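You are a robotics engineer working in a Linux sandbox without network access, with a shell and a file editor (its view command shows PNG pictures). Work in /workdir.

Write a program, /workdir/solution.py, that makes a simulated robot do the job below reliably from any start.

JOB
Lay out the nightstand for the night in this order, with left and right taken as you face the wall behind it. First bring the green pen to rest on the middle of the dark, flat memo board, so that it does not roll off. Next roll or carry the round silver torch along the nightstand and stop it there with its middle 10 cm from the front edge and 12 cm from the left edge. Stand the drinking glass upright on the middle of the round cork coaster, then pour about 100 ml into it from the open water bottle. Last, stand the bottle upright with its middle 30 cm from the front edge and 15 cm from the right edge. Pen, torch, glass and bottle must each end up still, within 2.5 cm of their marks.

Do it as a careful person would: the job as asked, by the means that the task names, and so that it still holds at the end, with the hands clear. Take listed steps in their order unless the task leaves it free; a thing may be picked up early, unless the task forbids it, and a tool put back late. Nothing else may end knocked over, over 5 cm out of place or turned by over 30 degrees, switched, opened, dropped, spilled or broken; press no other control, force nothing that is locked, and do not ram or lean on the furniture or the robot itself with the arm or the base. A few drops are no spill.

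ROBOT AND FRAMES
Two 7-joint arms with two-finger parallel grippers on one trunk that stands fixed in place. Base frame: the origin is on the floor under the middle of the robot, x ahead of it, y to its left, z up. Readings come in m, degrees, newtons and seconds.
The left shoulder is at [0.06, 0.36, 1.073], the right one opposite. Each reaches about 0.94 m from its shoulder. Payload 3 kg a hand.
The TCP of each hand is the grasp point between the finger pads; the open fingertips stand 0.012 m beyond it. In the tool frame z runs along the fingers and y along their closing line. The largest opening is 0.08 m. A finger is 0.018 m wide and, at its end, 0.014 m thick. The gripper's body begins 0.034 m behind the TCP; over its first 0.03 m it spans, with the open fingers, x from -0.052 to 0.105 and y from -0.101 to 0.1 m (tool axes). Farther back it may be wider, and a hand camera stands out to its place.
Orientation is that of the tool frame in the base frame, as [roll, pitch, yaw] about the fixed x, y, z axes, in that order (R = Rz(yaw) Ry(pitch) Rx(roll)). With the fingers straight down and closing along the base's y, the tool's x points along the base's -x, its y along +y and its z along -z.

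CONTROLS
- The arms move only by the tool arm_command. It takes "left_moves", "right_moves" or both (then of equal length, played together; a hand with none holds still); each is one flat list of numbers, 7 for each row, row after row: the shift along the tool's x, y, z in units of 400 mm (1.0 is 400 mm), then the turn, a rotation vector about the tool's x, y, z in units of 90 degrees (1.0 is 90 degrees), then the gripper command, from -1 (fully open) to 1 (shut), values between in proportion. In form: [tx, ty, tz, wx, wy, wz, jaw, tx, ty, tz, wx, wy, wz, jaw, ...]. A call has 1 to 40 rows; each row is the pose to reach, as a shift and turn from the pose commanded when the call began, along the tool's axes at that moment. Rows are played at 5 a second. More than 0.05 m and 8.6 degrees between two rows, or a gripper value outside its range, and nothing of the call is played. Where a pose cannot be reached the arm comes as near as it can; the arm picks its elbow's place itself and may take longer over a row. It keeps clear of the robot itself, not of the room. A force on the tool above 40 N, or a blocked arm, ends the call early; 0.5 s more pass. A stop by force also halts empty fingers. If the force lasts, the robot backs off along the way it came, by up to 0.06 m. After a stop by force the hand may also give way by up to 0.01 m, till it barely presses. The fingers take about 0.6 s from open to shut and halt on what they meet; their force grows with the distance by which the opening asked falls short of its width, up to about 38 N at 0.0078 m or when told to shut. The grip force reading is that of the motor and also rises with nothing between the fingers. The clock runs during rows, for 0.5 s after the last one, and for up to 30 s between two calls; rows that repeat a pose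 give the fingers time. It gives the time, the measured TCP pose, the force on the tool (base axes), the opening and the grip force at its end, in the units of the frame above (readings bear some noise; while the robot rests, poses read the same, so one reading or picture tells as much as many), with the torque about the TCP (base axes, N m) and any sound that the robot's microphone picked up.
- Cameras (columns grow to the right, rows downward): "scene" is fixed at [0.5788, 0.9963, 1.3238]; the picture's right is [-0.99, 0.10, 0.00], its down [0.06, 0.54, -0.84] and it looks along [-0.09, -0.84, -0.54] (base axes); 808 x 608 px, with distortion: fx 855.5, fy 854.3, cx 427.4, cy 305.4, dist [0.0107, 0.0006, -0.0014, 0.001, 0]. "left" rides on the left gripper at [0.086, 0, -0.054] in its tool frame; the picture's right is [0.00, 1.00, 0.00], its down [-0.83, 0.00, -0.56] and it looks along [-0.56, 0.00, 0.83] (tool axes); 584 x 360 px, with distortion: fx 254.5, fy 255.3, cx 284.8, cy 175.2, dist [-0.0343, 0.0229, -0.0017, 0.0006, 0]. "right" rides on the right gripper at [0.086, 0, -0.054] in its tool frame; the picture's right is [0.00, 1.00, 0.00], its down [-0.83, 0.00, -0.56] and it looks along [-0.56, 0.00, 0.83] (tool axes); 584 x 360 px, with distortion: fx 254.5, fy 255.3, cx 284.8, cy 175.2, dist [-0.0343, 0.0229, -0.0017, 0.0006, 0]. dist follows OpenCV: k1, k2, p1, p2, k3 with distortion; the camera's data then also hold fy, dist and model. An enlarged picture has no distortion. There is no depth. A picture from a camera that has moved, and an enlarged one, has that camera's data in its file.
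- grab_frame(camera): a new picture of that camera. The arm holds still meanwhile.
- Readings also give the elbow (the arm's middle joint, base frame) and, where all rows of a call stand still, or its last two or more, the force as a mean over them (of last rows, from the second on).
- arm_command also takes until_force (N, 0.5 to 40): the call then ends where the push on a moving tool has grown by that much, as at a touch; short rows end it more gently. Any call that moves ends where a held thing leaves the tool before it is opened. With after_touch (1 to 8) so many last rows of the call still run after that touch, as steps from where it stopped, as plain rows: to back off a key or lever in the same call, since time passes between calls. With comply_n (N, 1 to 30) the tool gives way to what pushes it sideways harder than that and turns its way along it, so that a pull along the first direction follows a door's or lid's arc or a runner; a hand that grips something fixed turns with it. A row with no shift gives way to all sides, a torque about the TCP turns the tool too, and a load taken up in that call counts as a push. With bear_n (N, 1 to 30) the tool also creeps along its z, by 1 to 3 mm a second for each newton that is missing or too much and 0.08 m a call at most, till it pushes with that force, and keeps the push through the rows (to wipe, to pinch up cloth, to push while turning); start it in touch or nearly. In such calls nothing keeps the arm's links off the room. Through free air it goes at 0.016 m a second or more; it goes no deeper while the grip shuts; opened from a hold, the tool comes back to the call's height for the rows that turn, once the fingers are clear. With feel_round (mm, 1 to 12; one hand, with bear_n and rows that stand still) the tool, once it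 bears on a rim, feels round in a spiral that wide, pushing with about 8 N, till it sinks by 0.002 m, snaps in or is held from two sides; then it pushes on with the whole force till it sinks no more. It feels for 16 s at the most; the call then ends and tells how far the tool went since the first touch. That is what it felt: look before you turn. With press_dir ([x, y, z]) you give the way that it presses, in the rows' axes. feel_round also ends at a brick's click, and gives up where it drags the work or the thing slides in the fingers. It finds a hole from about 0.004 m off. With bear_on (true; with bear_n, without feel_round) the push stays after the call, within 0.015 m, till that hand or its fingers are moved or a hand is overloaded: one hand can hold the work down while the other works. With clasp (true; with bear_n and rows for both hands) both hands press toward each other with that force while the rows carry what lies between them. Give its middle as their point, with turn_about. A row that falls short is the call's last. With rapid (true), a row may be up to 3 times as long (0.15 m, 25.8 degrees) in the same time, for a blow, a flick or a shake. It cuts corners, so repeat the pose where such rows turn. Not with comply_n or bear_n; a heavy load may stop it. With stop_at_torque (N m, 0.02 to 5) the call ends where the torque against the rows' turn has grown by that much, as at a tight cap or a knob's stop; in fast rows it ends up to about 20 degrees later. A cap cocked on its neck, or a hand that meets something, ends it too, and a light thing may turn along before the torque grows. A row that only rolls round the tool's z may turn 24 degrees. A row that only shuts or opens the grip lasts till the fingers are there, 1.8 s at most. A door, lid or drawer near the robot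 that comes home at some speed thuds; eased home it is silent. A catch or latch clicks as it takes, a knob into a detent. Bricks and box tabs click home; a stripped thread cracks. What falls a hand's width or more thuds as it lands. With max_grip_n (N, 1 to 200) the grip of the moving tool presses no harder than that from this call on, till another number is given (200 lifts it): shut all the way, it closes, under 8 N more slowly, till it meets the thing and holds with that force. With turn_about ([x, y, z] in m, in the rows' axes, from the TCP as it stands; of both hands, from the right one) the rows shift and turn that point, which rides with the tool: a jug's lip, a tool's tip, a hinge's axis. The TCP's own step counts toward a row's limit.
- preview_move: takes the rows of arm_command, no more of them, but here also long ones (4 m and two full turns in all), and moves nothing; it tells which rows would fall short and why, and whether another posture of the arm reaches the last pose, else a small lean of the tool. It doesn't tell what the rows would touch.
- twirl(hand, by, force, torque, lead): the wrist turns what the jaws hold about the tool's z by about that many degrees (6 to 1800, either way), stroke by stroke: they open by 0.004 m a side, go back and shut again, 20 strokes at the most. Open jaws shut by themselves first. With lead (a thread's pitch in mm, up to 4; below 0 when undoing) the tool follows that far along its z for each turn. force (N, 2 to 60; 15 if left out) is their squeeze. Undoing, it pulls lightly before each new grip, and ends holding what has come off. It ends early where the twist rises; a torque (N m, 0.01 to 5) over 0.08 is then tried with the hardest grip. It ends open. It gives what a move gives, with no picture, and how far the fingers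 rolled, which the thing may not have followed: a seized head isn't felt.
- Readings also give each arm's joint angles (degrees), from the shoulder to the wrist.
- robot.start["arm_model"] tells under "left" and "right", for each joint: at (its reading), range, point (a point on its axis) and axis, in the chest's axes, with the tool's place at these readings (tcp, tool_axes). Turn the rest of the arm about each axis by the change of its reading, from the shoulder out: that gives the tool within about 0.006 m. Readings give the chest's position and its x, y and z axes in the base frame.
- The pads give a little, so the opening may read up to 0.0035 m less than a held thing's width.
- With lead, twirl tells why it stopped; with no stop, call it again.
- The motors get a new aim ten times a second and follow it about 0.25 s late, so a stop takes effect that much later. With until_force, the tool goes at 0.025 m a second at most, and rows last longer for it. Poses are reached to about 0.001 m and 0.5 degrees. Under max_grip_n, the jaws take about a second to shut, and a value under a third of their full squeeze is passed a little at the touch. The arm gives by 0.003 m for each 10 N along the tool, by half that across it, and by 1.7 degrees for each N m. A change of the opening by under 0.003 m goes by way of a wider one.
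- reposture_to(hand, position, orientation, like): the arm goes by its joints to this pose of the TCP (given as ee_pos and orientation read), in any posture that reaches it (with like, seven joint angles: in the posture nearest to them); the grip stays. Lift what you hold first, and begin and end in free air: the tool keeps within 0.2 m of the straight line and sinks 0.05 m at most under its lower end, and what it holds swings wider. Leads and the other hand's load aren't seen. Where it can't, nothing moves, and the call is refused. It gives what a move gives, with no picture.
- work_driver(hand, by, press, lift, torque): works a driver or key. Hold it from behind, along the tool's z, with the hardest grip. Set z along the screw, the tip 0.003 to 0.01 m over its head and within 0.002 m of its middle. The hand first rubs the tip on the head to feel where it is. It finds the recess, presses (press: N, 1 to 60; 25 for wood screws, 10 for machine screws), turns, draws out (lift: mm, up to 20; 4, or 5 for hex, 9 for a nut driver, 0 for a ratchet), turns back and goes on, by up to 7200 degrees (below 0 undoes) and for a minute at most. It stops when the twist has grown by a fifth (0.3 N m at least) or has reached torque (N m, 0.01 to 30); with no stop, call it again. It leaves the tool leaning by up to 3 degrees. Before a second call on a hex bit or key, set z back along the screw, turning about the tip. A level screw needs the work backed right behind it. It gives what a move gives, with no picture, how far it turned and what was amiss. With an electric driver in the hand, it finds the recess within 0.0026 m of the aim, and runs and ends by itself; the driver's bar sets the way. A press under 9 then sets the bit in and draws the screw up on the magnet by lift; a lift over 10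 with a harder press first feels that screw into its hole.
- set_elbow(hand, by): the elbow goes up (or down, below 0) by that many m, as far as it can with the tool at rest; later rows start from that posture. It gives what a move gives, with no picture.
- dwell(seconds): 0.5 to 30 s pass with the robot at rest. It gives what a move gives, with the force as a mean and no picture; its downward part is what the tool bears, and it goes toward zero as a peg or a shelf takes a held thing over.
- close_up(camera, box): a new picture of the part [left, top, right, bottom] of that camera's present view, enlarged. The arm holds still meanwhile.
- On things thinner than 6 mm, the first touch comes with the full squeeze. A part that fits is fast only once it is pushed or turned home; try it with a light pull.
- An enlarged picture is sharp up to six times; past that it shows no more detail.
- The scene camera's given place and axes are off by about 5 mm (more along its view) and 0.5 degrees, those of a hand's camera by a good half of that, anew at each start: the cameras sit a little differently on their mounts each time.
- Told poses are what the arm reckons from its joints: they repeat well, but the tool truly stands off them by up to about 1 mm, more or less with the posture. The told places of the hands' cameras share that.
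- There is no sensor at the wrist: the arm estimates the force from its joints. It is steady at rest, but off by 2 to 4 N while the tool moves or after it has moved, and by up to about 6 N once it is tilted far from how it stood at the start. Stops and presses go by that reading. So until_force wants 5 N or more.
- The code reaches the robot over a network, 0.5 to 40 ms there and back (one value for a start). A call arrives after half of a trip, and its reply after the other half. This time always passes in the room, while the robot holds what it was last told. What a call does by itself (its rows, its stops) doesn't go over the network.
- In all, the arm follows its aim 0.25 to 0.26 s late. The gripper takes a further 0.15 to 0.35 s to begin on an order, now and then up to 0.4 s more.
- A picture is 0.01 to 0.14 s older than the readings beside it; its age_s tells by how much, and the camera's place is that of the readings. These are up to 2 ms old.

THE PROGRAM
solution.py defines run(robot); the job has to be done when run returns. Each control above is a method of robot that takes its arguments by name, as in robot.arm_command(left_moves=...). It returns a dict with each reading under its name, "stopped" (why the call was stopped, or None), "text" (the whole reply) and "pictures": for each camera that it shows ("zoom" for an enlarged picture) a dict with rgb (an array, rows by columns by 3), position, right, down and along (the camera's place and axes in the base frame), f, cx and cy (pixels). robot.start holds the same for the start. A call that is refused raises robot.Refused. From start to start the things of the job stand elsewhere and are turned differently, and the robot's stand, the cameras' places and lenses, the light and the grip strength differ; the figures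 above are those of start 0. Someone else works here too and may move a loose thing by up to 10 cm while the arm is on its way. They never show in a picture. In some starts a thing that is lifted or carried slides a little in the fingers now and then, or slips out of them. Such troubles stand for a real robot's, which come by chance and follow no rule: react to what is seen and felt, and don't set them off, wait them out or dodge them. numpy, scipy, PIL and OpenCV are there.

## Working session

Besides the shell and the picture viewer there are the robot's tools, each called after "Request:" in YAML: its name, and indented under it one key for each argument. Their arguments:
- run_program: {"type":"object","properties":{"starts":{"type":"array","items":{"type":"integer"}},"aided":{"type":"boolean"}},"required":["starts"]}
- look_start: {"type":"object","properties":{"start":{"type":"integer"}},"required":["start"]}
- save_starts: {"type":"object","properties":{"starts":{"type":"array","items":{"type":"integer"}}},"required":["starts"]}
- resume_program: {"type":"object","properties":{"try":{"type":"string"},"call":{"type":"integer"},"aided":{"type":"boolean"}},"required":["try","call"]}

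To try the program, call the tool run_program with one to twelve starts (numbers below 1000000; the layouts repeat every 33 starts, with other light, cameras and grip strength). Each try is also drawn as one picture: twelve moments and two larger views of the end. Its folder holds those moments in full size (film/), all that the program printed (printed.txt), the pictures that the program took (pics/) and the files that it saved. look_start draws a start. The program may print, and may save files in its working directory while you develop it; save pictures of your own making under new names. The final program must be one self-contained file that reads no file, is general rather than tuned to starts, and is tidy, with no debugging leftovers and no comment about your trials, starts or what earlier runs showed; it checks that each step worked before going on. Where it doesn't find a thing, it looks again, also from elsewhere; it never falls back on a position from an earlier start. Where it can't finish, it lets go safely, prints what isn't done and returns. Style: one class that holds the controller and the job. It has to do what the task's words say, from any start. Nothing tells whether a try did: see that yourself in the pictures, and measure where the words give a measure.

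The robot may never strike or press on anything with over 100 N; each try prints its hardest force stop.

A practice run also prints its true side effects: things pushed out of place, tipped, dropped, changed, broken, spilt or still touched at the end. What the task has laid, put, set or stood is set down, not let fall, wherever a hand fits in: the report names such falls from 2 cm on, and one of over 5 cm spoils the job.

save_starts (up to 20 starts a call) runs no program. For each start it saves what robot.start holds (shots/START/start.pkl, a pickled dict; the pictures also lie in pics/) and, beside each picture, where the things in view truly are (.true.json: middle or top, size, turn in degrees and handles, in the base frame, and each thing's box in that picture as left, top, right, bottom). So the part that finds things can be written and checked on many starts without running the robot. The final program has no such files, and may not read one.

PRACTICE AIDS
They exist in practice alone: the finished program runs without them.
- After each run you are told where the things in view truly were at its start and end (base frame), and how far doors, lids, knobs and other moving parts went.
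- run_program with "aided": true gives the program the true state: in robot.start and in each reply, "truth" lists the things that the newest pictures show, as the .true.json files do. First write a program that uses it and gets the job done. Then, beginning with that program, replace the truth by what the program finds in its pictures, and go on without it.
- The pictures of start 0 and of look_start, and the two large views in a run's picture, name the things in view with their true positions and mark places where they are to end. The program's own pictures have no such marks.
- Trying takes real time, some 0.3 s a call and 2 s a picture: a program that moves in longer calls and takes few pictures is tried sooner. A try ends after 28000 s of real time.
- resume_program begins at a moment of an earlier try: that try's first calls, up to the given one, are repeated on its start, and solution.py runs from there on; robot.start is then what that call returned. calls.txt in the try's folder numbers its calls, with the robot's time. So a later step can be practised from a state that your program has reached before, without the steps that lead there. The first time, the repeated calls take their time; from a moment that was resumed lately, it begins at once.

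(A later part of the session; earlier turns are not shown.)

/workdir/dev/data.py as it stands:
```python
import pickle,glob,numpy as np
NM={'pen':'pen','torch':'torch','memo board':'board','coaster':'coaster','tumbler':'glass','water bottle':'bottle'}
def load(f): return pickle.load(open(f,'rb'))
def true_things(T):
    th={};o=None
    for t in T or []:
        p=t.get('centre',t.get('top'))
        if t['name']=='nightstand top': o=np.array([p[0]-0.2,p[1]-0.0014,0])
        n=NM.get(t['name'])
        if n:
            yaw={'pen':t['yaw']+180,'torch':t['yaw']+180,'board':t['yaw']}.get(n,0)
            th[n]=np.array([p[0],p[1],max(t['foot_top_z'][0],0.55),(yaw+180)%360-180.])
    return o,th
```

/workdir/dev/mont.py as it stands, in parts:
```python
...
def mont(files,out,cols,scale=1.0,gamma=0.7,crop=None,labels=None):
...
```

Request:
run_program:
  starts: [113,117,123,124,125,127]
  aided: true

```text
start 113: the program ran to its end; ended at 300 s after 158 calls; force stops 0; side effects: none; picture: runs/011_start113/film.png
truly, at the start (base frame, m): pen middle [0.48, 0.235, 0.555], turned -90.0 degrees; memo board middle [0.59, -0.1, 0.554], turned 0.0 degrees; torch middle [0.47, 0.024, 0.572], turned -90.0 degrees; nightstand top top [0.64, 0.076, 0.55], turned -90.0 degrees; tumbler middle [0.8, -0.027, 0.596], turned -5.0 degrees; coaster middle [0.582, 0.063, 0.553], turned 15.0 degrees; water bottle middle [0.778, 0.064, 0.637], turned 83.0 degrees; do-not-disturb switch middle [0.842, 0.246, 0.823], turned to -3.5 degrees (shut -4.0, open 4.0); make-up-room switch middle [0.842, 0.212, 0.823], turned to -3.5 degrees (shut -4.0, open 4.0); left lamp switch middle [0.842, 0.16, 0.823], turned to -3.5 degrees (shut -4.0, open 4.0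); master switch middle [0.842, 0.057, 0.823], turned to 3.5 degrees (shut -4.0, open 4.0); right lamp switch middle [0.842, 0.126, 0.823], turned to -3.5 degrees (shut -4.0, open 4.0); telephone redial key middle [0.656, 0.211, 0.581], slid to -0.0 (shut 0.0, open 0.002); telephone handset middle [0.732, 0.261, 0.602], turned -90.0 degrees; telephone key star middle [0.678, 0.214, 0.583], slid to -0.0 (shut 0.0, open 0.002); telephone key 0 middle [0.678, 0.195, 0.583], slid to -0.0 (shut 0.0, open 0.002)
truly, at the end (base frame, m): pen middle [0.59, -0.101, 0.562], turned -90.0 degrees; memo board middle [0.59, -0.1, 0.554], turned 0.0 degrees; torch middle [0.542, 0.231, 0.572], turned -91.0 degrees; nightstand top top [0.64, 0.076, 0.55], turned -90.0 degrees; tumbler middle [0.582, 0.066, 0.602], turned -19.0 degrees; coaster middle [0.582, 0.063, 0.553], turned 15.0 degrees; water bottle middle [0.739, -0.051, 0.637], turned 52.0 degrees; do-not-disturb switch middle [0.842, 0.246, 0.823], turned to -3.5 degrees (shut -4.0, open 4.0); make-up-room switch middle [0.842, 0.212, 0.823], turned to -3.5 degrees (shut -4.0, open 4.0); left lamp switch middle [0.842, 0.16, 0.823], turned to -3.5 degrees (shut -4.0, open 4.0); right lamp switch middle [0.842, 0.126, 0.823], turned to -3.5 degrees (shut -4.0, open 4.0); tote bag middle [0.535, -0.538, 0.724]; master switch middle [0.842, 0.057, 0.823], turned to 3.5 degrees (shut -4.0, open 4.0); left pillow middle [0.734, 0.658, 0.721]
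truly, parts that move: do-not-disturb switch turns from -4 (shut) to 4 (open) degrees: -3.5 at the start, -3.5 to -3.5 on the way, -3.5 at the end; make-up-room switch turns from -4 (shut) to 4 (open) degrees: -3.5 at the start, -3.5 to -3.5 on the way, -3.5 at the end; left lamp switch turns from -4 (shut) to 4 (open) degrees: -3.5 at the start, -3.5 to -3.5 on the way, -3.5 at the end; master switch turns from -4 (shut) to 4 (open) degrees: 3.5 at the start, 3.5 to 3.5 on the way, 3.5 at the end; right lamp switch turns from -4 (shut) to 4 (open) degrees: -3.5 at the start, -3.5 to -3.5 on the way, -3.5 at the end; telephone redial key slides from 0 (shut) to 2 (open) mm: -0 at the start, -0 to -0 on the way, -0 at the end; telephone key star slides from 0 (shut) to 2 (open) mm: -0 at the start, -0 to -0 on the way, -0 at the end; telephone key 0 slides from 0 (shut) to 2 (open) mm: -0 at the start, -0 to -0 on the way, -0 at the end

start 117: the program ran to its end; ended at 104 s after 59 calls; force stops 0; side effects: memo pen on the floor; picture: runs/011_start117/film.png
truly, at the start (base frame, m): pen middle [0.461, 0.105, 0.555], turned -90.0 degrees; memo board middle [0.556, -0.104, 0.554], turned 124.0 degrees; torch middle [0.502, 0.092, 0.572], turned -90.0 degrees; nightstand top top [0.64, 0.077, 0.55], turned -90.0 degrees; tumbler middle [0.73, -0.04, 0.596], turned -90.0 degrees; coaster middle [0.699, 0.068, 0.553], turned 2.0 degrees; water bottle middle [0.816, 0.027, 0.637], turned 16.0 degrees; make-up-room switch middle [0.842, 0.212, 0.823], turned to -3.5 degrees (shut -4.0, open 4.0); do-not-disturb switch middle [0.842, 0.246, 0.823], turned to -3.5 degrees (shut -4.0, open 4.0); left lamp switch middle [0.842, 0.16, 0.823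], turned to -3.5 degrees (shut -4.0, open 4.0); right lamp switch middle [0.842, 0.126, 0.823], turned to -3.5 degrees (shut -4.0, open 4.0); master switch middle [0.842, 0.057, 0.823], turned to 3.5 degrees (shut -4.0, open 4.0); telephone handset middle [0.731, 0.261, 0.602], turned -90.0 degrees; telephone redial key middle [0.656, 0.211, 0.581], slid to -0.0 (shut 0.0, open 0.002); telephone key star middle [0.678, 0.214, 0.583], slid to -0.0 (shut 0.0, open 0.002); telephone key 0 middle [0.678, 0.196, 0.583], slid to -0.0 (shut 0.0, open 0.002)
truly, at the end (base frame, m): pen middle [0.354, -0.092, 0.004], turned -14.0 degrees; memo board middle [0.556, -0.104, 0.554], turned 124.0 degrees; torch middle [0.529, 0.048, 0.572], turned -89.0 degrees; nightstand top top [0.64, 0.077, 0.55], turned -90.0 degrees; tumbler middle [0.73, -0.04, 0.596], turned -90.0 degrees; coaster middle [0.699, 0.068, 0.553], turned 2.0 degrees; water bottle middle [0.816, 0.027, 0.637], turned 16.0 degrees; do-not-disturb switch middle [0.842, 0.246, 0.823], turned to -3.5 degrees (shut -4.0, open 4.0); make-up-room switch middle [0.842, 0.212, 0.823], turned to -3.5 degrees (shut -4.0, open 4.0); left lamp switch middle [0.842, 0.16, 0.823], turned to -3.5 degrees (shut -4.0, open 4.0); right lamp switch middle [0.842, 0.126, 0.823], turned to -3.5 degrees (shut -4.0, open 4.0); tote bag middle [0.536, -0.538, 0.724]; master switch middle [0.842, 0.057, 0.823], turned to 3.5 degrees (shut -4.0, open 4.0); left pillow middle [0.734, 0.658, 0.721]
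truly, parts that move: make-up-room switch turns from -4 (shut) to 4 (open) degrees: -3.5 at the start, -3.5 to -3.5 on the way, -3.5 at the end; do-not-disturb switch turns from -4 (shut) to 4 (open) degrees: -3.5 at the start, -3.5 to -3.5 on the way, -3.5 at the end; left lamp switch turns from -4 (shut) to 4 (open) degrees: -3.5 at the start, -3.5 to -3.5 on the way, -3.5 at the end; right lamp switch turns from -4 (shut) to 4 (open) degrees: -3.5 at the start, -3.5 to -3.5 on the way, -3.5 at the end; master switch turns from -4 (shut) to 4 (open) degrees: 3.5 at the start, 3.5 to 3.5 on the way, 3.5 at the end; telephone redial key slides from 0 (shut) to 2 (open) mm: -0 at the start, -0 to -0 on the way, -0 at the end; telephone key star slides from 0 (shut) to 2 (open) mm: -0 at the start, -0 to -0 on the way, -0 at the end; telephone key 0 slides from 0 (shut) to 2 (open) mm: -0 at the start, -0 to -0 on the way, -0 at the end

start 123: the program ran to its end; ended at 270 s after 139 calls; force stops 0; side effects: none; picture: runs/011_start123/film.png
truly, at the start (base frame, m): pen middle [0.603, 0.145, 0.555], turned -90.0 degrees; memo board middle [0.59, -0.2, 0.554], turned 0.0 degrees; torch middle [0.471, -0.155, 0.572], turned -90.0 degrees; nightstand top top [0.64, -0.023, 0.55], turned -90.0 degrees; tumbler middle [0.75, -0.11, 0.596], turned 172.0 degrees; coaster middle [0.64, -0.04, 0.553], turned -90.0 degrees; water bottle middle [0.786, -0.006, 0.637], turned -95.0 degrees; make-up-room switch middle [0.842, 0.112, 0.823], turned to -3.5 degrees (shut -4.0, open 4.0); do-not-disturb switch middle [0.842, 0.146, 0.823], turned to -3.5 degrees (shut -4.0, open 4.0); left lamp switch middle [0.842, 0.06, 0.823], turned to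 -3.5 degrees (shut -4.0, open 4.0); right lamp switch middle [0.842, 0.026, 0.823], turned to -3.5 degrees (shut -4.0, open 4.0); telephone redial key middle [0.656, 0.111, 0.581], slid to -0.0 (shut 0.0, open 0.002); telephone speaker key middle [0.656, 0.074, 0.581], slid to -0.0 (shut 0.0, open 0.002); telephone key star middle [0.678, 0.114, 0.583], slid to -0.0 (shut 0.0, open 0.002); telephone key 0 middle [0.678, 0.096, 0.583], slid to -0.0 (shut 0.0, open 0.002); tote bag middle [0.536, -0.638, 0.724]
truly, at the end (base frame, m): pen middle [0.586, -0.201, 0.562], turned -75.0 degrees; memo board middle [0.59, -0.2, 0.554], turned 0.0 degrees; torch middle [0.54, 0.131, 0.572], turned -91.0 degrees; nightstand top top [0.64, -0.023, 0.55], turned -90.0 degrees; tumbler middle [0.637, -0.041, 0.602], turned -169.0 degrees; coaster middle [0.64, -0.04, 0.553], turned -90.0 degrees; water bottle middle [0.737, -0.152, 0.637], turned -95.0 degrees; do-not-disturb switch middle [0.842, 0.146, 0.823], turned to -3.5 degrees (shut -4.0, open 4.0); make-up-room switch middle [0.842, 0.112, 0.823], turned to -3.5 degrees (shut -4.0, open 4.0); left lamp switch middle [0.842, 0.06, 0.823], turned to -3.5 degrees (shut -4.0, open 4.0); tote bag middle [0.536, -0.638, 0.724]; right lamp switch middle [0.842, 0.026, 0.823], turned to -3.5 degrees (shut -4.0, open 4.0); master switch middle [0.842, -0.043, 0.823], turned to 3.5 degrees (shut -4.0, open 4.0); left pillow middle [0.734, 0.558, 0.721]
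truly, parts that move: make-up-room switch turns from -4 (shut) to 4 (open) degrees: -3.5 at the start, -3.5 to -3.5 on the way, -3.5 at the end; do-not-disturb switch turns from -4 (shut) to 4 (open) degrees: -3.5 at the start, -3.5 to -3.5 on the way, -3.5 at the end; left lamp switch turns from -4 (shut) to 4 (open) degrees: -3.5 at the start, -3.5 to -3.5 on the way, -3.5 at the end; right lamp switch turns from -4 (shut) to 4 (open) degrees: -3.5 at the start, -3.5 to -3.5 on the way, -3.5 at the end; telephone redial key slides from 0 (shut) to 2 (open) mm: -0 at the start, -0 to -0 on the way, -0 at the end; telephone speaker key slides from 0 (shut) to 2 (open) mm: -0 at the start, -0 to -0 on the way, -0 at the end; telephone key star slides from 0 (shut) to 2 (open) mm: -0 at the start, -0 to -0 on the way, -0 at the end; telephone key 0 slides from 0 (shut) to 2 (open) mm: -0 at the start, -0 to -0 on the way, -0 at the end

start 124: the program ran to its end; ended at 389 s after 207 calls; force stops 0; side effects: none; picture: runs/011_start124/film.png
truly, at the start (base frame, m): pen middle [0.425, 0.173, 0.555], turned -90.0 degrees; memo board middle [0.54, -0.15, 0.554], turned 0.0 degrees; torch middle [0.42, -0.153, 0.572], turned -90.0 degrees; nightstand top top [0.59, 0.026, 0.55], turned -90.0 degrees; tumbler middle [0.743, -0.008, 0.596], turned -178.0 degrees; coaster middle [0.444, 0.012, 0.553], turned -95.0 degrees; water bottle middle [0.77, -0.095, 0.637], turned 179.0 degrees; do-not-disturb switch middle [0.792, 0.196, 0.823], turned to -3.5 degrees (shut -4.0, open 4.0); make-up-room switch middle [0.792, 0.162, 0.823], turned to -3.5 degrees (shut -4.0, open 4.0); telephone redial key middle [0.606, 0.161, 0.581], slid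 to -0.0 (shut 0.0, open 0.002); left lamp switch middle [0.792, 0.11, 0.823], turned to -3.5 degrees (shut -4.0, open 4.0); telephone key star middle [0.628, 0.164, 0.583], slid to -0.0 (shut 0.0, open 0.002); telephone key 0 middle [0.628, 0.145, 0.583], slid to -0.0 (shut 0.0, open 0.002); telephone speaker key middle [0.606, 0.124, 0.581], slid to -0.0 (shut 0.0, open 0.002); telephone handset middle [0.682, 0.211, 0.602], turned -90.0 degrees; telephone key 7 middle [0.646, 0.164, 0.585], slid to -0.0 (shut 0.0, open 0.002)
truly, at the end (base frame, m): pen middle [0.541, -0.151, 0.563], turned -90.0 degrees; memo board middle [0.54, -0.15, 0.554], turned 0.0 degrees; torch middle [0.49, 0.18, 0.572], turned -92.0 degrees; nightstand top top [0.59, 0.026, 0.55], turned -90.0 degrees; tumbler middle [0.445, 0.009, 0.602], turned -164.0 degrees; coaster middle [0.444, 0.012, 0.553], turned -95.0 degrees; water bottle middle [0.69, -0.101, 0.637], turned -179.0 degrees; do-not-disturb switch middle [0.792, 0.196, 0.823], turned to -3.5 degrees (shut -4.0, open 4.0); make-up-room switch middle [0.792, 0.162, 0.823], turned to -3.5 degrees (shut -4.0, open 4.0); left lamp switch middle [0.792, 0.11, 0.823], turned to -3.5 degrees (shut -4.0, open 4.0); tote bag middle [0.485, -0.588, 0.724]; right lamp switch middle [0.792, 0.076, 0.823], turned to -3.5 degrees (shut -4.0, open 4.0); master switch middle [0.792, 0.007, 0.823], turned to 3.5 degrees (shut -4.0, open 4.0); left pillow middle [0.684, 0.608, 0.721]
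truly, parts that move: do-not-disturb switch turns from -4 (shut) to 4 (open) degrees: -3.5 at the start, -3.5 to -3.5 on the way, -3.5 at the end; make-up-room switch turns from -4 (shut) to 4 (open) degrees: -3.5 at the start, -3.5 to -3.5 on the way, -3.5 at the end; telephone redial key slides from 0 (shut) to 2 (open) mm: -0 at the start, -0 to -0 on the way, -0 at the end; left lamp switch turns from -4 (shut) to 4 (open) degrees: -3.5 at the start, -3.5 to -3.5 on the way, -3.5 at the end; telephone key star slides from 0 (shut) to 2 (open) mm: -0 at the start, -0 to -0 on the way, -0 at the end; telephone key 0 slides from 0 (shut) to 2 (open) mm: -0 at the start, -0 to -0 on the way, -0 at the end; telephone speaker key slides from 0 (shut) to 2 (open) mm: -0 at the start, -0 to -0 on the way, -0 at the end; telephone key 7 slides from 0 (shut) to 2 (open) mm: -0 at the start, -0 to -0 on the way, -0 at the end

start 125: the program ran to its end; ended at 281 s after 153 calls; force stops 0; side effects: none; picture: runs/011_start125/film.png
truly, at the start (base frame, m): pen middle [0.512, 0.225, 0.555], turned -90.0 degrees; memo board middle [0.54, -0.15, 0.554], turned 0.0 degrees; torch middle [0.429, 0.128, 0.572], turned -90.0 degrees; nightstand top top [0.59, 0.027, 0.55], turned -90.0 degrees; tumbler middle [0.68, -0.141, 0.596], turned -13.0 degrees; coaster middle [0.601, 0.009, 0.553], turned -96.0 degrees; water bottle middle [0.75, 0.018, 0.637], turned 52.0 degrees; do-not-disturb switch middle [0.792, 0.196, 0.823], turned to -3.5 degrees (shut -4.0, open 4.0); make-up-room switch middle [0.792, 0.162, 0.823], turned to -3.5 degrees (shut -4.0, open 4.0); left lamp switch middle [0.792, 0.11, 0.823], turned to -3.5 degrees (shut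 -4.0, open 4.0); right lamp switch middle [0.792, 0.076, 0.823], turned to -3.5 degrees (shut -4.0, open 4.0); master switch middle [0.792, 0.007, 0.823], turned to 3.5 degrees (shut -4.0, open 4.0); telephone handset middle [0.681, 0.211, 0.602], turned -90.0 degrees; telephone key star middle [0.628, 0.164, 0.583], slid to -0.0 (shut 0.0, open 0.002); telephone key 7 middle [0.646, 0.164, 0.585], slid to -0.0 (shut 0.0, open 0.002); telephone redial key middle [0.606, 0.161, 0.581], slid to -0.0 (shut 0.0, open 0.002)
truly, at the end (base frame, m): pen middle [0.537, -0.149, 0.562], turned -120.0 degrees; memo board middle [0.54, -0.15, 0.554], turned 0.0 degrees; torch middle [0.489, 0.18, 0.572], turned -91.0 degrees; nightstand top top [0.59, 0.027, 0.55], turned -90.0 degrees; tumbler middle [0.598, 0.006, 0.602], turned 1.0 degrees; coaster middle [0.601, 0.009, 0.553], turned -96.0 degrees; water bottle middle [0.688, -0.1, 0.637], turned 52.0 degrees; do-not-disturb switch middle [0.792, 0.196, 0.823], turned to -3.5 degrees (shut -4.0, open 4.0); make-up-room switch middle [0.792, 0.162, 0.823], turned to -3.5 degrees (shut -4.0, open 4.0); left lamp switch middle [0.792, 0.11, 0.823], turned to -3.5 degrees (shut -4.0, open 4.0); tote bag middle [0.486, -0.588, 0.724]; right lamp switch middle [0.792, 0.076, 0.823], turned to -3.5 degrees (shut -4.0, open 4.0); master switch middle [0.792, 0.007, 0.823], turned to 3.5 degrees (shut -4.0, open 4.0); left pillow middle [0.684, 0.608, 0.721]
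truly, parts that move: do-not-disturb switch turns from -4 (shut) to 4 (open) degrees: -3.5 at the start, -3.5 to -3.5 on the way, -3.5 at the end; make-up-room switch turns from -4 (shut) to 4 (open) degrees: -3.5 at the start, -3.5 to -3.5 on the way, -3.5 at the end; left lamp switch turns from -4 (shut) to 4 (open) degrees: -3.5 at the start, -3.5 to -3.5 on the way, -3.5 at the end; right lamp switch turns from -4 (shut) to 4 (open) degrees: -3.5 at the start, -3.5 to -3.5 on the way, -3.5 at the end; master switch turns from -4 (shut) to 4 (open) degrees: 3.5 at the start, 3.5 to 3.5 on the way, 3.5 at the end; telephone key star slides from 0 (shut) to 2 (open) mm: -0 at the start, -0 to -0 on the way, -0 at the end; telephone key 7 slides from 0 (shut) to 2 (open) mm: -0 at the start, -0 to -0 on the way, -0 at the end; telephone redial key slides from 0 (shut) to 2 (open) mm: -0 at the start, -0 to -0 on the way, -0 at the end

start 127: the program ran to its end; ended at 295 s after 162 calls; force stops 0; side effects: none; picture: runs/011_start127/film.png
truly, at the start (base frame, m): pen middle [0.454, 0.033, 0.555], turned -90.0 degrees; memo board middle [0.49, -0.15, 0.554], turned 0.0 degrees; torch middle [0.39, -0.092, 0.572], turned -90.0 degrees; nightstand top top [0.54, 0.027, 0.55], turned -90.0 degrees; tumbler middle [0.709, -0.093, 0.596], turned 1.0 degrees; coaster middle [0.54, 0.01, 0.553], turned -90.0 degrees; water bottle middle [0.687, 0.011, 0.637], turned -81.0 degrees; do-not-disturb switch middle [0.742, 0.196, 0.823], turned to -3.5 degrees (shut -4.0, open 4.0); make-up-room switch middle [0.742, 0.162, 0.823], turned to -3.5 degrees (shut -4.0, open 4.0); left lamp switch middle [0.742, 0.11, 0.823], turned to -3.5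 degrees (shut -4.0, open 4.0); right lamp switch middle [0.742, 0.076, 0.823], turned to -3.5 degrees (shut -4.0, open 4.0); master switch middle [0.742, 0.007, 0.823], turned to 3.5 degrees (shut -4.0, open 4.0); telephone handset middle [0.631, 0.211, 0.602], turned -90.0 degrees; near pillow middle [0.663, -0.543, 0.695]; front desk key middle [0.653, 0.166, 0.592], slid to -0.0 (shut 0.0, open 0.002); telephone key 1 middle [0.631, 0.164, 0.589], slid to -0.0 (shut 0.0, open 0.002)
truly, at the end (base frame, m): pen middle [0.486, -0.15, 0.562], turned -105.0 degrees; memo board middle [0.491, -0.15, 0.554], turned 0.0 degrees; torch middle [0.437, 0.182, 0.572], turned -91.0 degrees; nightstand top top [0.54, 0.027, 0.55], turned -90.0 degrees; tumbler middle [0.541, 0.011, 0.602], turned -43.0 degrees; coaster middle [0.54, 0.01, 0.553], turned -90.0 degrees; water bottle middle [0.638, -0.101, 0.637], turned -64.0 degrees; do-not-disturb switch middle [0.742, 0.196, 0.823], turned to -3.5 degrees (shut -4.0, open 4.0); make-up-room switch middle [0.742, 0.162, 0.823], turned to -3.5 degrees (shut -4.0, open 4.0); left lamp switch middle [0.742, 0.11, 0.823], turned to -3.5 degrees (shut -4.0, open 4.0); tote bag middle [0.436, -0.588, 0.724]; right lamp switch middle [0.742, 0.076, 0.823], turned to -3.5 degrees (shut -4.0, open 4.0); master switch middle [0.742, 0.007, 0.823], turned to 3.5 degrees (shut -4.0, open 4.0); left pillow middle [0.634, 0.608, 0.721]
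truly, parts that move: do-not-disturb switch turns from -4 (shut) to 4 (open) degrees: -3.5 at the start, -3.5 to -3.5 on the way, -3.5 at the end; make-up-room switch turns from -4 (shut) to 4 (open) degrees: -3.5 at the start, -3.5 to -3.5 on the way, -3.5 at the end; left lamp switch turns from -4 (shut) to 4 (open) degrees: -3.5 at the start, -3.5 to -3.5 on the way, -3.5 at the end; right lamp switch turns from -4 (shut) to 4 (open) degrees: -3.5 at the start, -3.5 to -3.5 on the way, -3.5 at the end; master switch turns from -4 (shut) to 4 (open) degrees: 3.5 at the start, 3.5 to 3.5 on the way, 3.5 at the end; front desk key slides from 0 (shut) to 2 (open) mm: -0 at the start, -0 to -0 on the way, -0 at the end; telephone key 1 slides from 0 (shut) to 2 (open) mm: -0 at the start, -0 to -0 on the way, -0 at the end; telephone redial key slides from 0 (shut) to 2 (open) mm: -0 at the start, -0 to -0 on the way, -0 at the end
```

```bash
cd /workdir/dev; python3 lg.py 011; grep -h reposture ../runs/011*/log.txt | head -5
```

```text
## 011_start113
 cal0.64 cal0.65 {origin [-0.2, -0.0]}
t=6 pen L1 N(pen 0,1,0 q98) L0 s98 s89 s74 g9.0 c3 ih[-1,-1,8] N(boa -3,1,0 q53) T e1/9.0 [pen 2,0,-1 q51 #13]
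t=49 torch L2 N(tor -1,-2,0 q80) L1 s76 s68 s56 g28.8 c2 T e2/28.5 [pen 2,0,-1 q52 #19]
t=88 glass R15 N(gla -1,-1,0 q100) R14 s100 s96 s96 g5.4 c10 ih[17,-34,35] N(coa 1,-1,0 q67) T e2/5.4 [pen 1,0,-1 q51 #26]
t=125 pour Lneck/bottle-aside8 N(bot 0,-1,0 q100) Lneck/bottle-aside6 s100 s99 s94 g32.0 c2 T e1/32.0 RP [pen 2,0,-1 q51 #32]
t=165 pour Rbody4 N(bot 0,-1,0 q97) Rbody2 s97 s31 s27 g54.1 c5^26 P[162,50]g10e17v20 ih[-8,0,8] N(gla 1,-1,0 q54) c4^26 T e1/54.1 [pen 1,0,-1 q50 #39]
t=218 pour Rbody4 N(bot 1,-1,0 q97) Rbody2 s97 s67 s47 g55.7 c5^26 P[186,50]g10e21v20 ih[-9,0,7] N(gla 0,0,0 q55) w26/73/0@71.0 w41/35/1@75.0 w65/20/15@79.0 w104/8/0@81.5 w97/42/4 c4^26 T e0/55.7 RP [pen 1,0,-1 q50 #51]
t=300 END {Done; the glass holds about 97 ml.} {END t 300 cpu 74}
## 011_start117
 cal0.68 cal0.71 {origin [-1.9, -0.2]}
t=6 pen Ln39 L/torch-aside10 N(tor -2,-5,1 q53 #7) L/torch-aside9 s54 s44 s33(0,-7,0 #10) g28.6 c2 T e1/28.6
t=46 pen L2 N(pen 2,1,0 q98) L1 s99 s72 s65 g8.8 c6^45 STOP<left row 19 (left hand): the held thing left the tool [-0.0753 -0.0172  0.0008] [-0.1, 0.1, -0.9]> [pen 93,-23,48 q22* #18] [pen 266,428,-78 q29* #20] [pen 99,-16,46 q22* #22]
t=104 pen {Not done: pen, torch, glass, pour, bottle (not found: pen).} {Not seen at the last look: pen} {END t 104 cpu 43}
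## 011_start123
 cal0.62 cal0.62 {origin [-2.7, -1.2]}
t=7 pen Rn13 N(pen 1,4,0 q83) Rn40 s84 s74(1,7,0 #9) s53(1,14,-0 #10) g8.1 c6^45 ih[-45,1,9] N(boa 0,0,0 q80) T e1/8.1 [pen 0,0,-1 q43 #13]
t=58 torch L2 N(tor 0,-3,1 q72) L1 s70 s55 s51 g28.6 c3 T e1/28.6 RP [pen 0,1,-1 q43 #19]
t=96 glass R1 N(gla 0,1,0 q99) R0 s100 s92 s88 g4.9 c2 ih[0,34,39] N(coa 0,0,0 q76) T e2/4.9 RP [coa -2,0,0 q54 #26] [pen 0,0,-1 q44 #26]
t=134 pour Rbody4 N(bot 1,0,0 q97) Rbody2 s97 s36 s20 g55.4 c6^26 P[162,50]g10e22v20 ih[-7,1,10] N(gla 1,4,0 q49 #31) c4^26 T e1/55.4 RP [pen 0,0,-1 q39 #33]
t=190 pour Rbody4 N(bot 1,0,0 q94) Rbody2 s95 s29 s22 g54.3 c5^26 P[174,35]g10e26v20 ih[-9,0,9] N(gla 2,1,0 q47 #38) w23/64/5@71.0 w43/92/9@75.0 w79/64/14@79.0 w100/65/2@80.9 w96/145/11 c4^26 T e2/54.3 [pen 0,0,-1 q42 #45]
t=270 END {Done; the glass holds about 96 ml.} {END t 270 cpu 62}
## 011_start124
 cal0.64 cal0.64 {origin [-0.7, 0.3]}
t=20 pen L1 N(pen 1,2,0 q98) L0 s98 s87 s79 g8.8 c3 ih[-1,-2,8] N(boa -2,2,0 q27 #13) c3 T e1/8.8 [tor 0,0,0 q54 #15]
t=59 pen L1 N(pen 0,3,1 q99) L0 s98 {MOVED pen [0.07, -0.031, 0.0, 1.0] tilt 126} s-2(-70,31,0 #18) s-2(-70,31,0 #19) g0.0
t=88 pen L2 N(pen -2,2,1 q99) L0 s98 s93 s87 g8.8 c3 ih[15,1,8] N(boa -2,5,0 q31 #26) T e1/8.8 [pen -2,0,0 q48 #28] [tor 0,0,1 q54 #28]
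t=129 torch R2 N(tor 1,1,0 q65) R1 s63 s66 s60 g28.3 c3 T e2/28.3 RP [pen -2,1,0 q46 #34]
t=173 glass R2 N(gla 0,0,0 q93) R1 s92 s86 s88 g4.6 c3 ih[17,34,36] N(coa -1,0,0 q63) T e2/4.2 RP [pen -2,0,0 q48 #41]
t=213 pour Rneckn/bottle-aside18 N(bot 1,1,0 q98) Rneckn/bottle-aside16 s98 s34 s40 g29.4 c7 T T e12/23.4 [coa 0,0,0 q53 #47] [pen -2,1,0 q47 #47]
t=255 pour Rbody3 N(bot 1,1,0 q99) Rbody1 s99 s75 s78 g55.3 c10^26 P[198,65]g09e8v20 ih[-10,1,7] N(gla -4,26,0 q45* #52) RP c5^26 T e2/55.3 RP [coa 0,-1,0 q54 #54] [pen -2,-1,0 q48 #54]
t=311 pour Rbody3 N(bot 0,1,0 q100) Rbody1 s100 s74 s86 g54.2 c8^26 P[198,65]g09e11v20 ih[-9,0,7] N(gla -4,26,0 q43* #59) w23/110/17@71.0 w43/77/19@75.0 w73/73/5@79.0 w101/66/18@81.5 w93/85/7 c4^26 T e1/54.2 [pen -2,1,0 q51 #66]
t=389 END {Done; the glass holds about 93 ml.} {END t 389 cpu 85}
## 011_start125
 cal0.66 cal0.64 {origin [-2.6, -1.3]}
t=5 pen L/pen-drag8 N(pen 0,2,0 q89) L/pen-drag7 s98 s73 s72 {MOVED pen [-0.014, 0.002, 0.0, -26.0] tilt 54}
t=38 pen L5 N(pen -2,-1,0 q98) L4 s98 s89 s63 g8.5 c4 ih[28,-1,16] N(boa -2,-1,0 q45 #17) T e1/8.5
t=76 torch R2 N(tor -1,-1,0 q69) R1 s69 s69 s48(-0,6,0 #23) g28.4 c1 T e2/28.4
t=111 glass L2 N(gla -1,0,0 q88) L0 s88 s81 s78 g4.9 c3 ih[10,35,39] N(coa 0,-1,0 q78) T e2/4.9
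t=148 pour Rbody5 N(bot 0,0,0 q97) Rbody3 s97 s33 s24 g54.7 c6^26 P[162,65]g10e24v20 ih[-7,0,9] N(gla -1,1,0 q51) c4^26 T e1/54.7
t=202 pour Rbody5 N(bot -1,0,0 q95) Rbody3 s95 s40 s22 g54.7 c5^26 P[162,65]g10e30v20 ih[-7,1,9] N(gla -1,1,0 q51) w25/108/4@71.0 w40/106/7@75.0 w71/65/31@79.0 w98/76/17@81.6 w100/122/19 c4^26 T e1/54.7 RP
t=281 END {Done; the glass holds about 100 ml.} {END t 281 cpu 67}
## 011_start127
 cal0.66 cal0.67 {origin [-3.6, -0.6]}
t=6 pen L2 N(pen 0,1,0 q94) L0 s93 s80 s73 g8.8 c2 ih[2,-1,10] N(boa -2,1,0 q36 #11) T e2/8.8
t=44 torch R2 N(tor -1,-2,0 q61) R1 s60 s64 s50 g28.6 c3 T e5/28.3 RP
t=84 glass R39 Rneck/bottle-aside8 N(bot -1,1,0 q78) Rneck/bottle-aside7 s79 s74 s76 g31.7 c3 T T e5/29.9 RP
t=126 glass L5 N(gla 0,-1,0 q100) L4 s100 s91 s97 g5.0 c6 ih[16,-33,36] N(coa -1,0,0 q63) T e2/5.0 RP
t=164 pour Rbody4 N(bot 1,-1,0 q87) Rbody2 s86 s31 s23 g54.0 c3 P[162,50]g10e30v18 ih[-8,0,10] N(gla -1,7,0 q53 #37) c4^26 T e2/54.0
t=216 pour Rbody4 N(bot 0,-1,0 q95) Rbody2 s96 s28 s23 g54.4 c5^26 P[162,65]g10e30v20 ih[-8,0,9] N(gla -1,7,0 q57 #44) w23/80/0@71.0 w43/77/9@75.0 w70/80/0@79.0 w102/82/2@81.7 w100/118/3 c4^26 T e1/53.8
t=295 END {Done; the glass holds about 100 ml.} {END t 295 cpu 68}
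  reposture left [-9.0, -3.0, 1.0, 135.0, 22.0, 57.0, -31.0] [0.0006 0.0002 0.    ] None
  reposture right [18.0, -3.0, -4.0, 134.0, 26.0, 50.0, -13.0] [0.0007 0.0001 0.0004] None
  reposture left [12.0, -5.0, -7.0, 137.0, 25.0, 52.0, -22.0] [ 0.0006 -0.0007  0.001 ] None
  reposture right [-4.0, -6.0, 6.0, 137.0, 25.0, 55.0, -24.0] [-0.0007 -0.0004 -0.0002] None
  reposture right [4.0, -6.0, -2.0, 137.0, 24.0, 55.0, -24.0] [ 0.0001  0.0001 -0.0009] None
```

```bash
cd /workdir/dev; python3 - <<'E'
from data import *; from mont import mont
g=lambda r,k: glob.glob(f'/workdir/runs/011_start{r}/p{k:03d}*')[0]
F=[g(124,52),g(123,38),g(124,13),g(123,29),g(123,30),g(113,47),g(113,48),g(113,49),g(117,17)]
mont([load(f)['pic']['rgb'] for f in F],'m1.png',3,labels=[f[-34:] for f in F])
E
```

```text
(no output)
```

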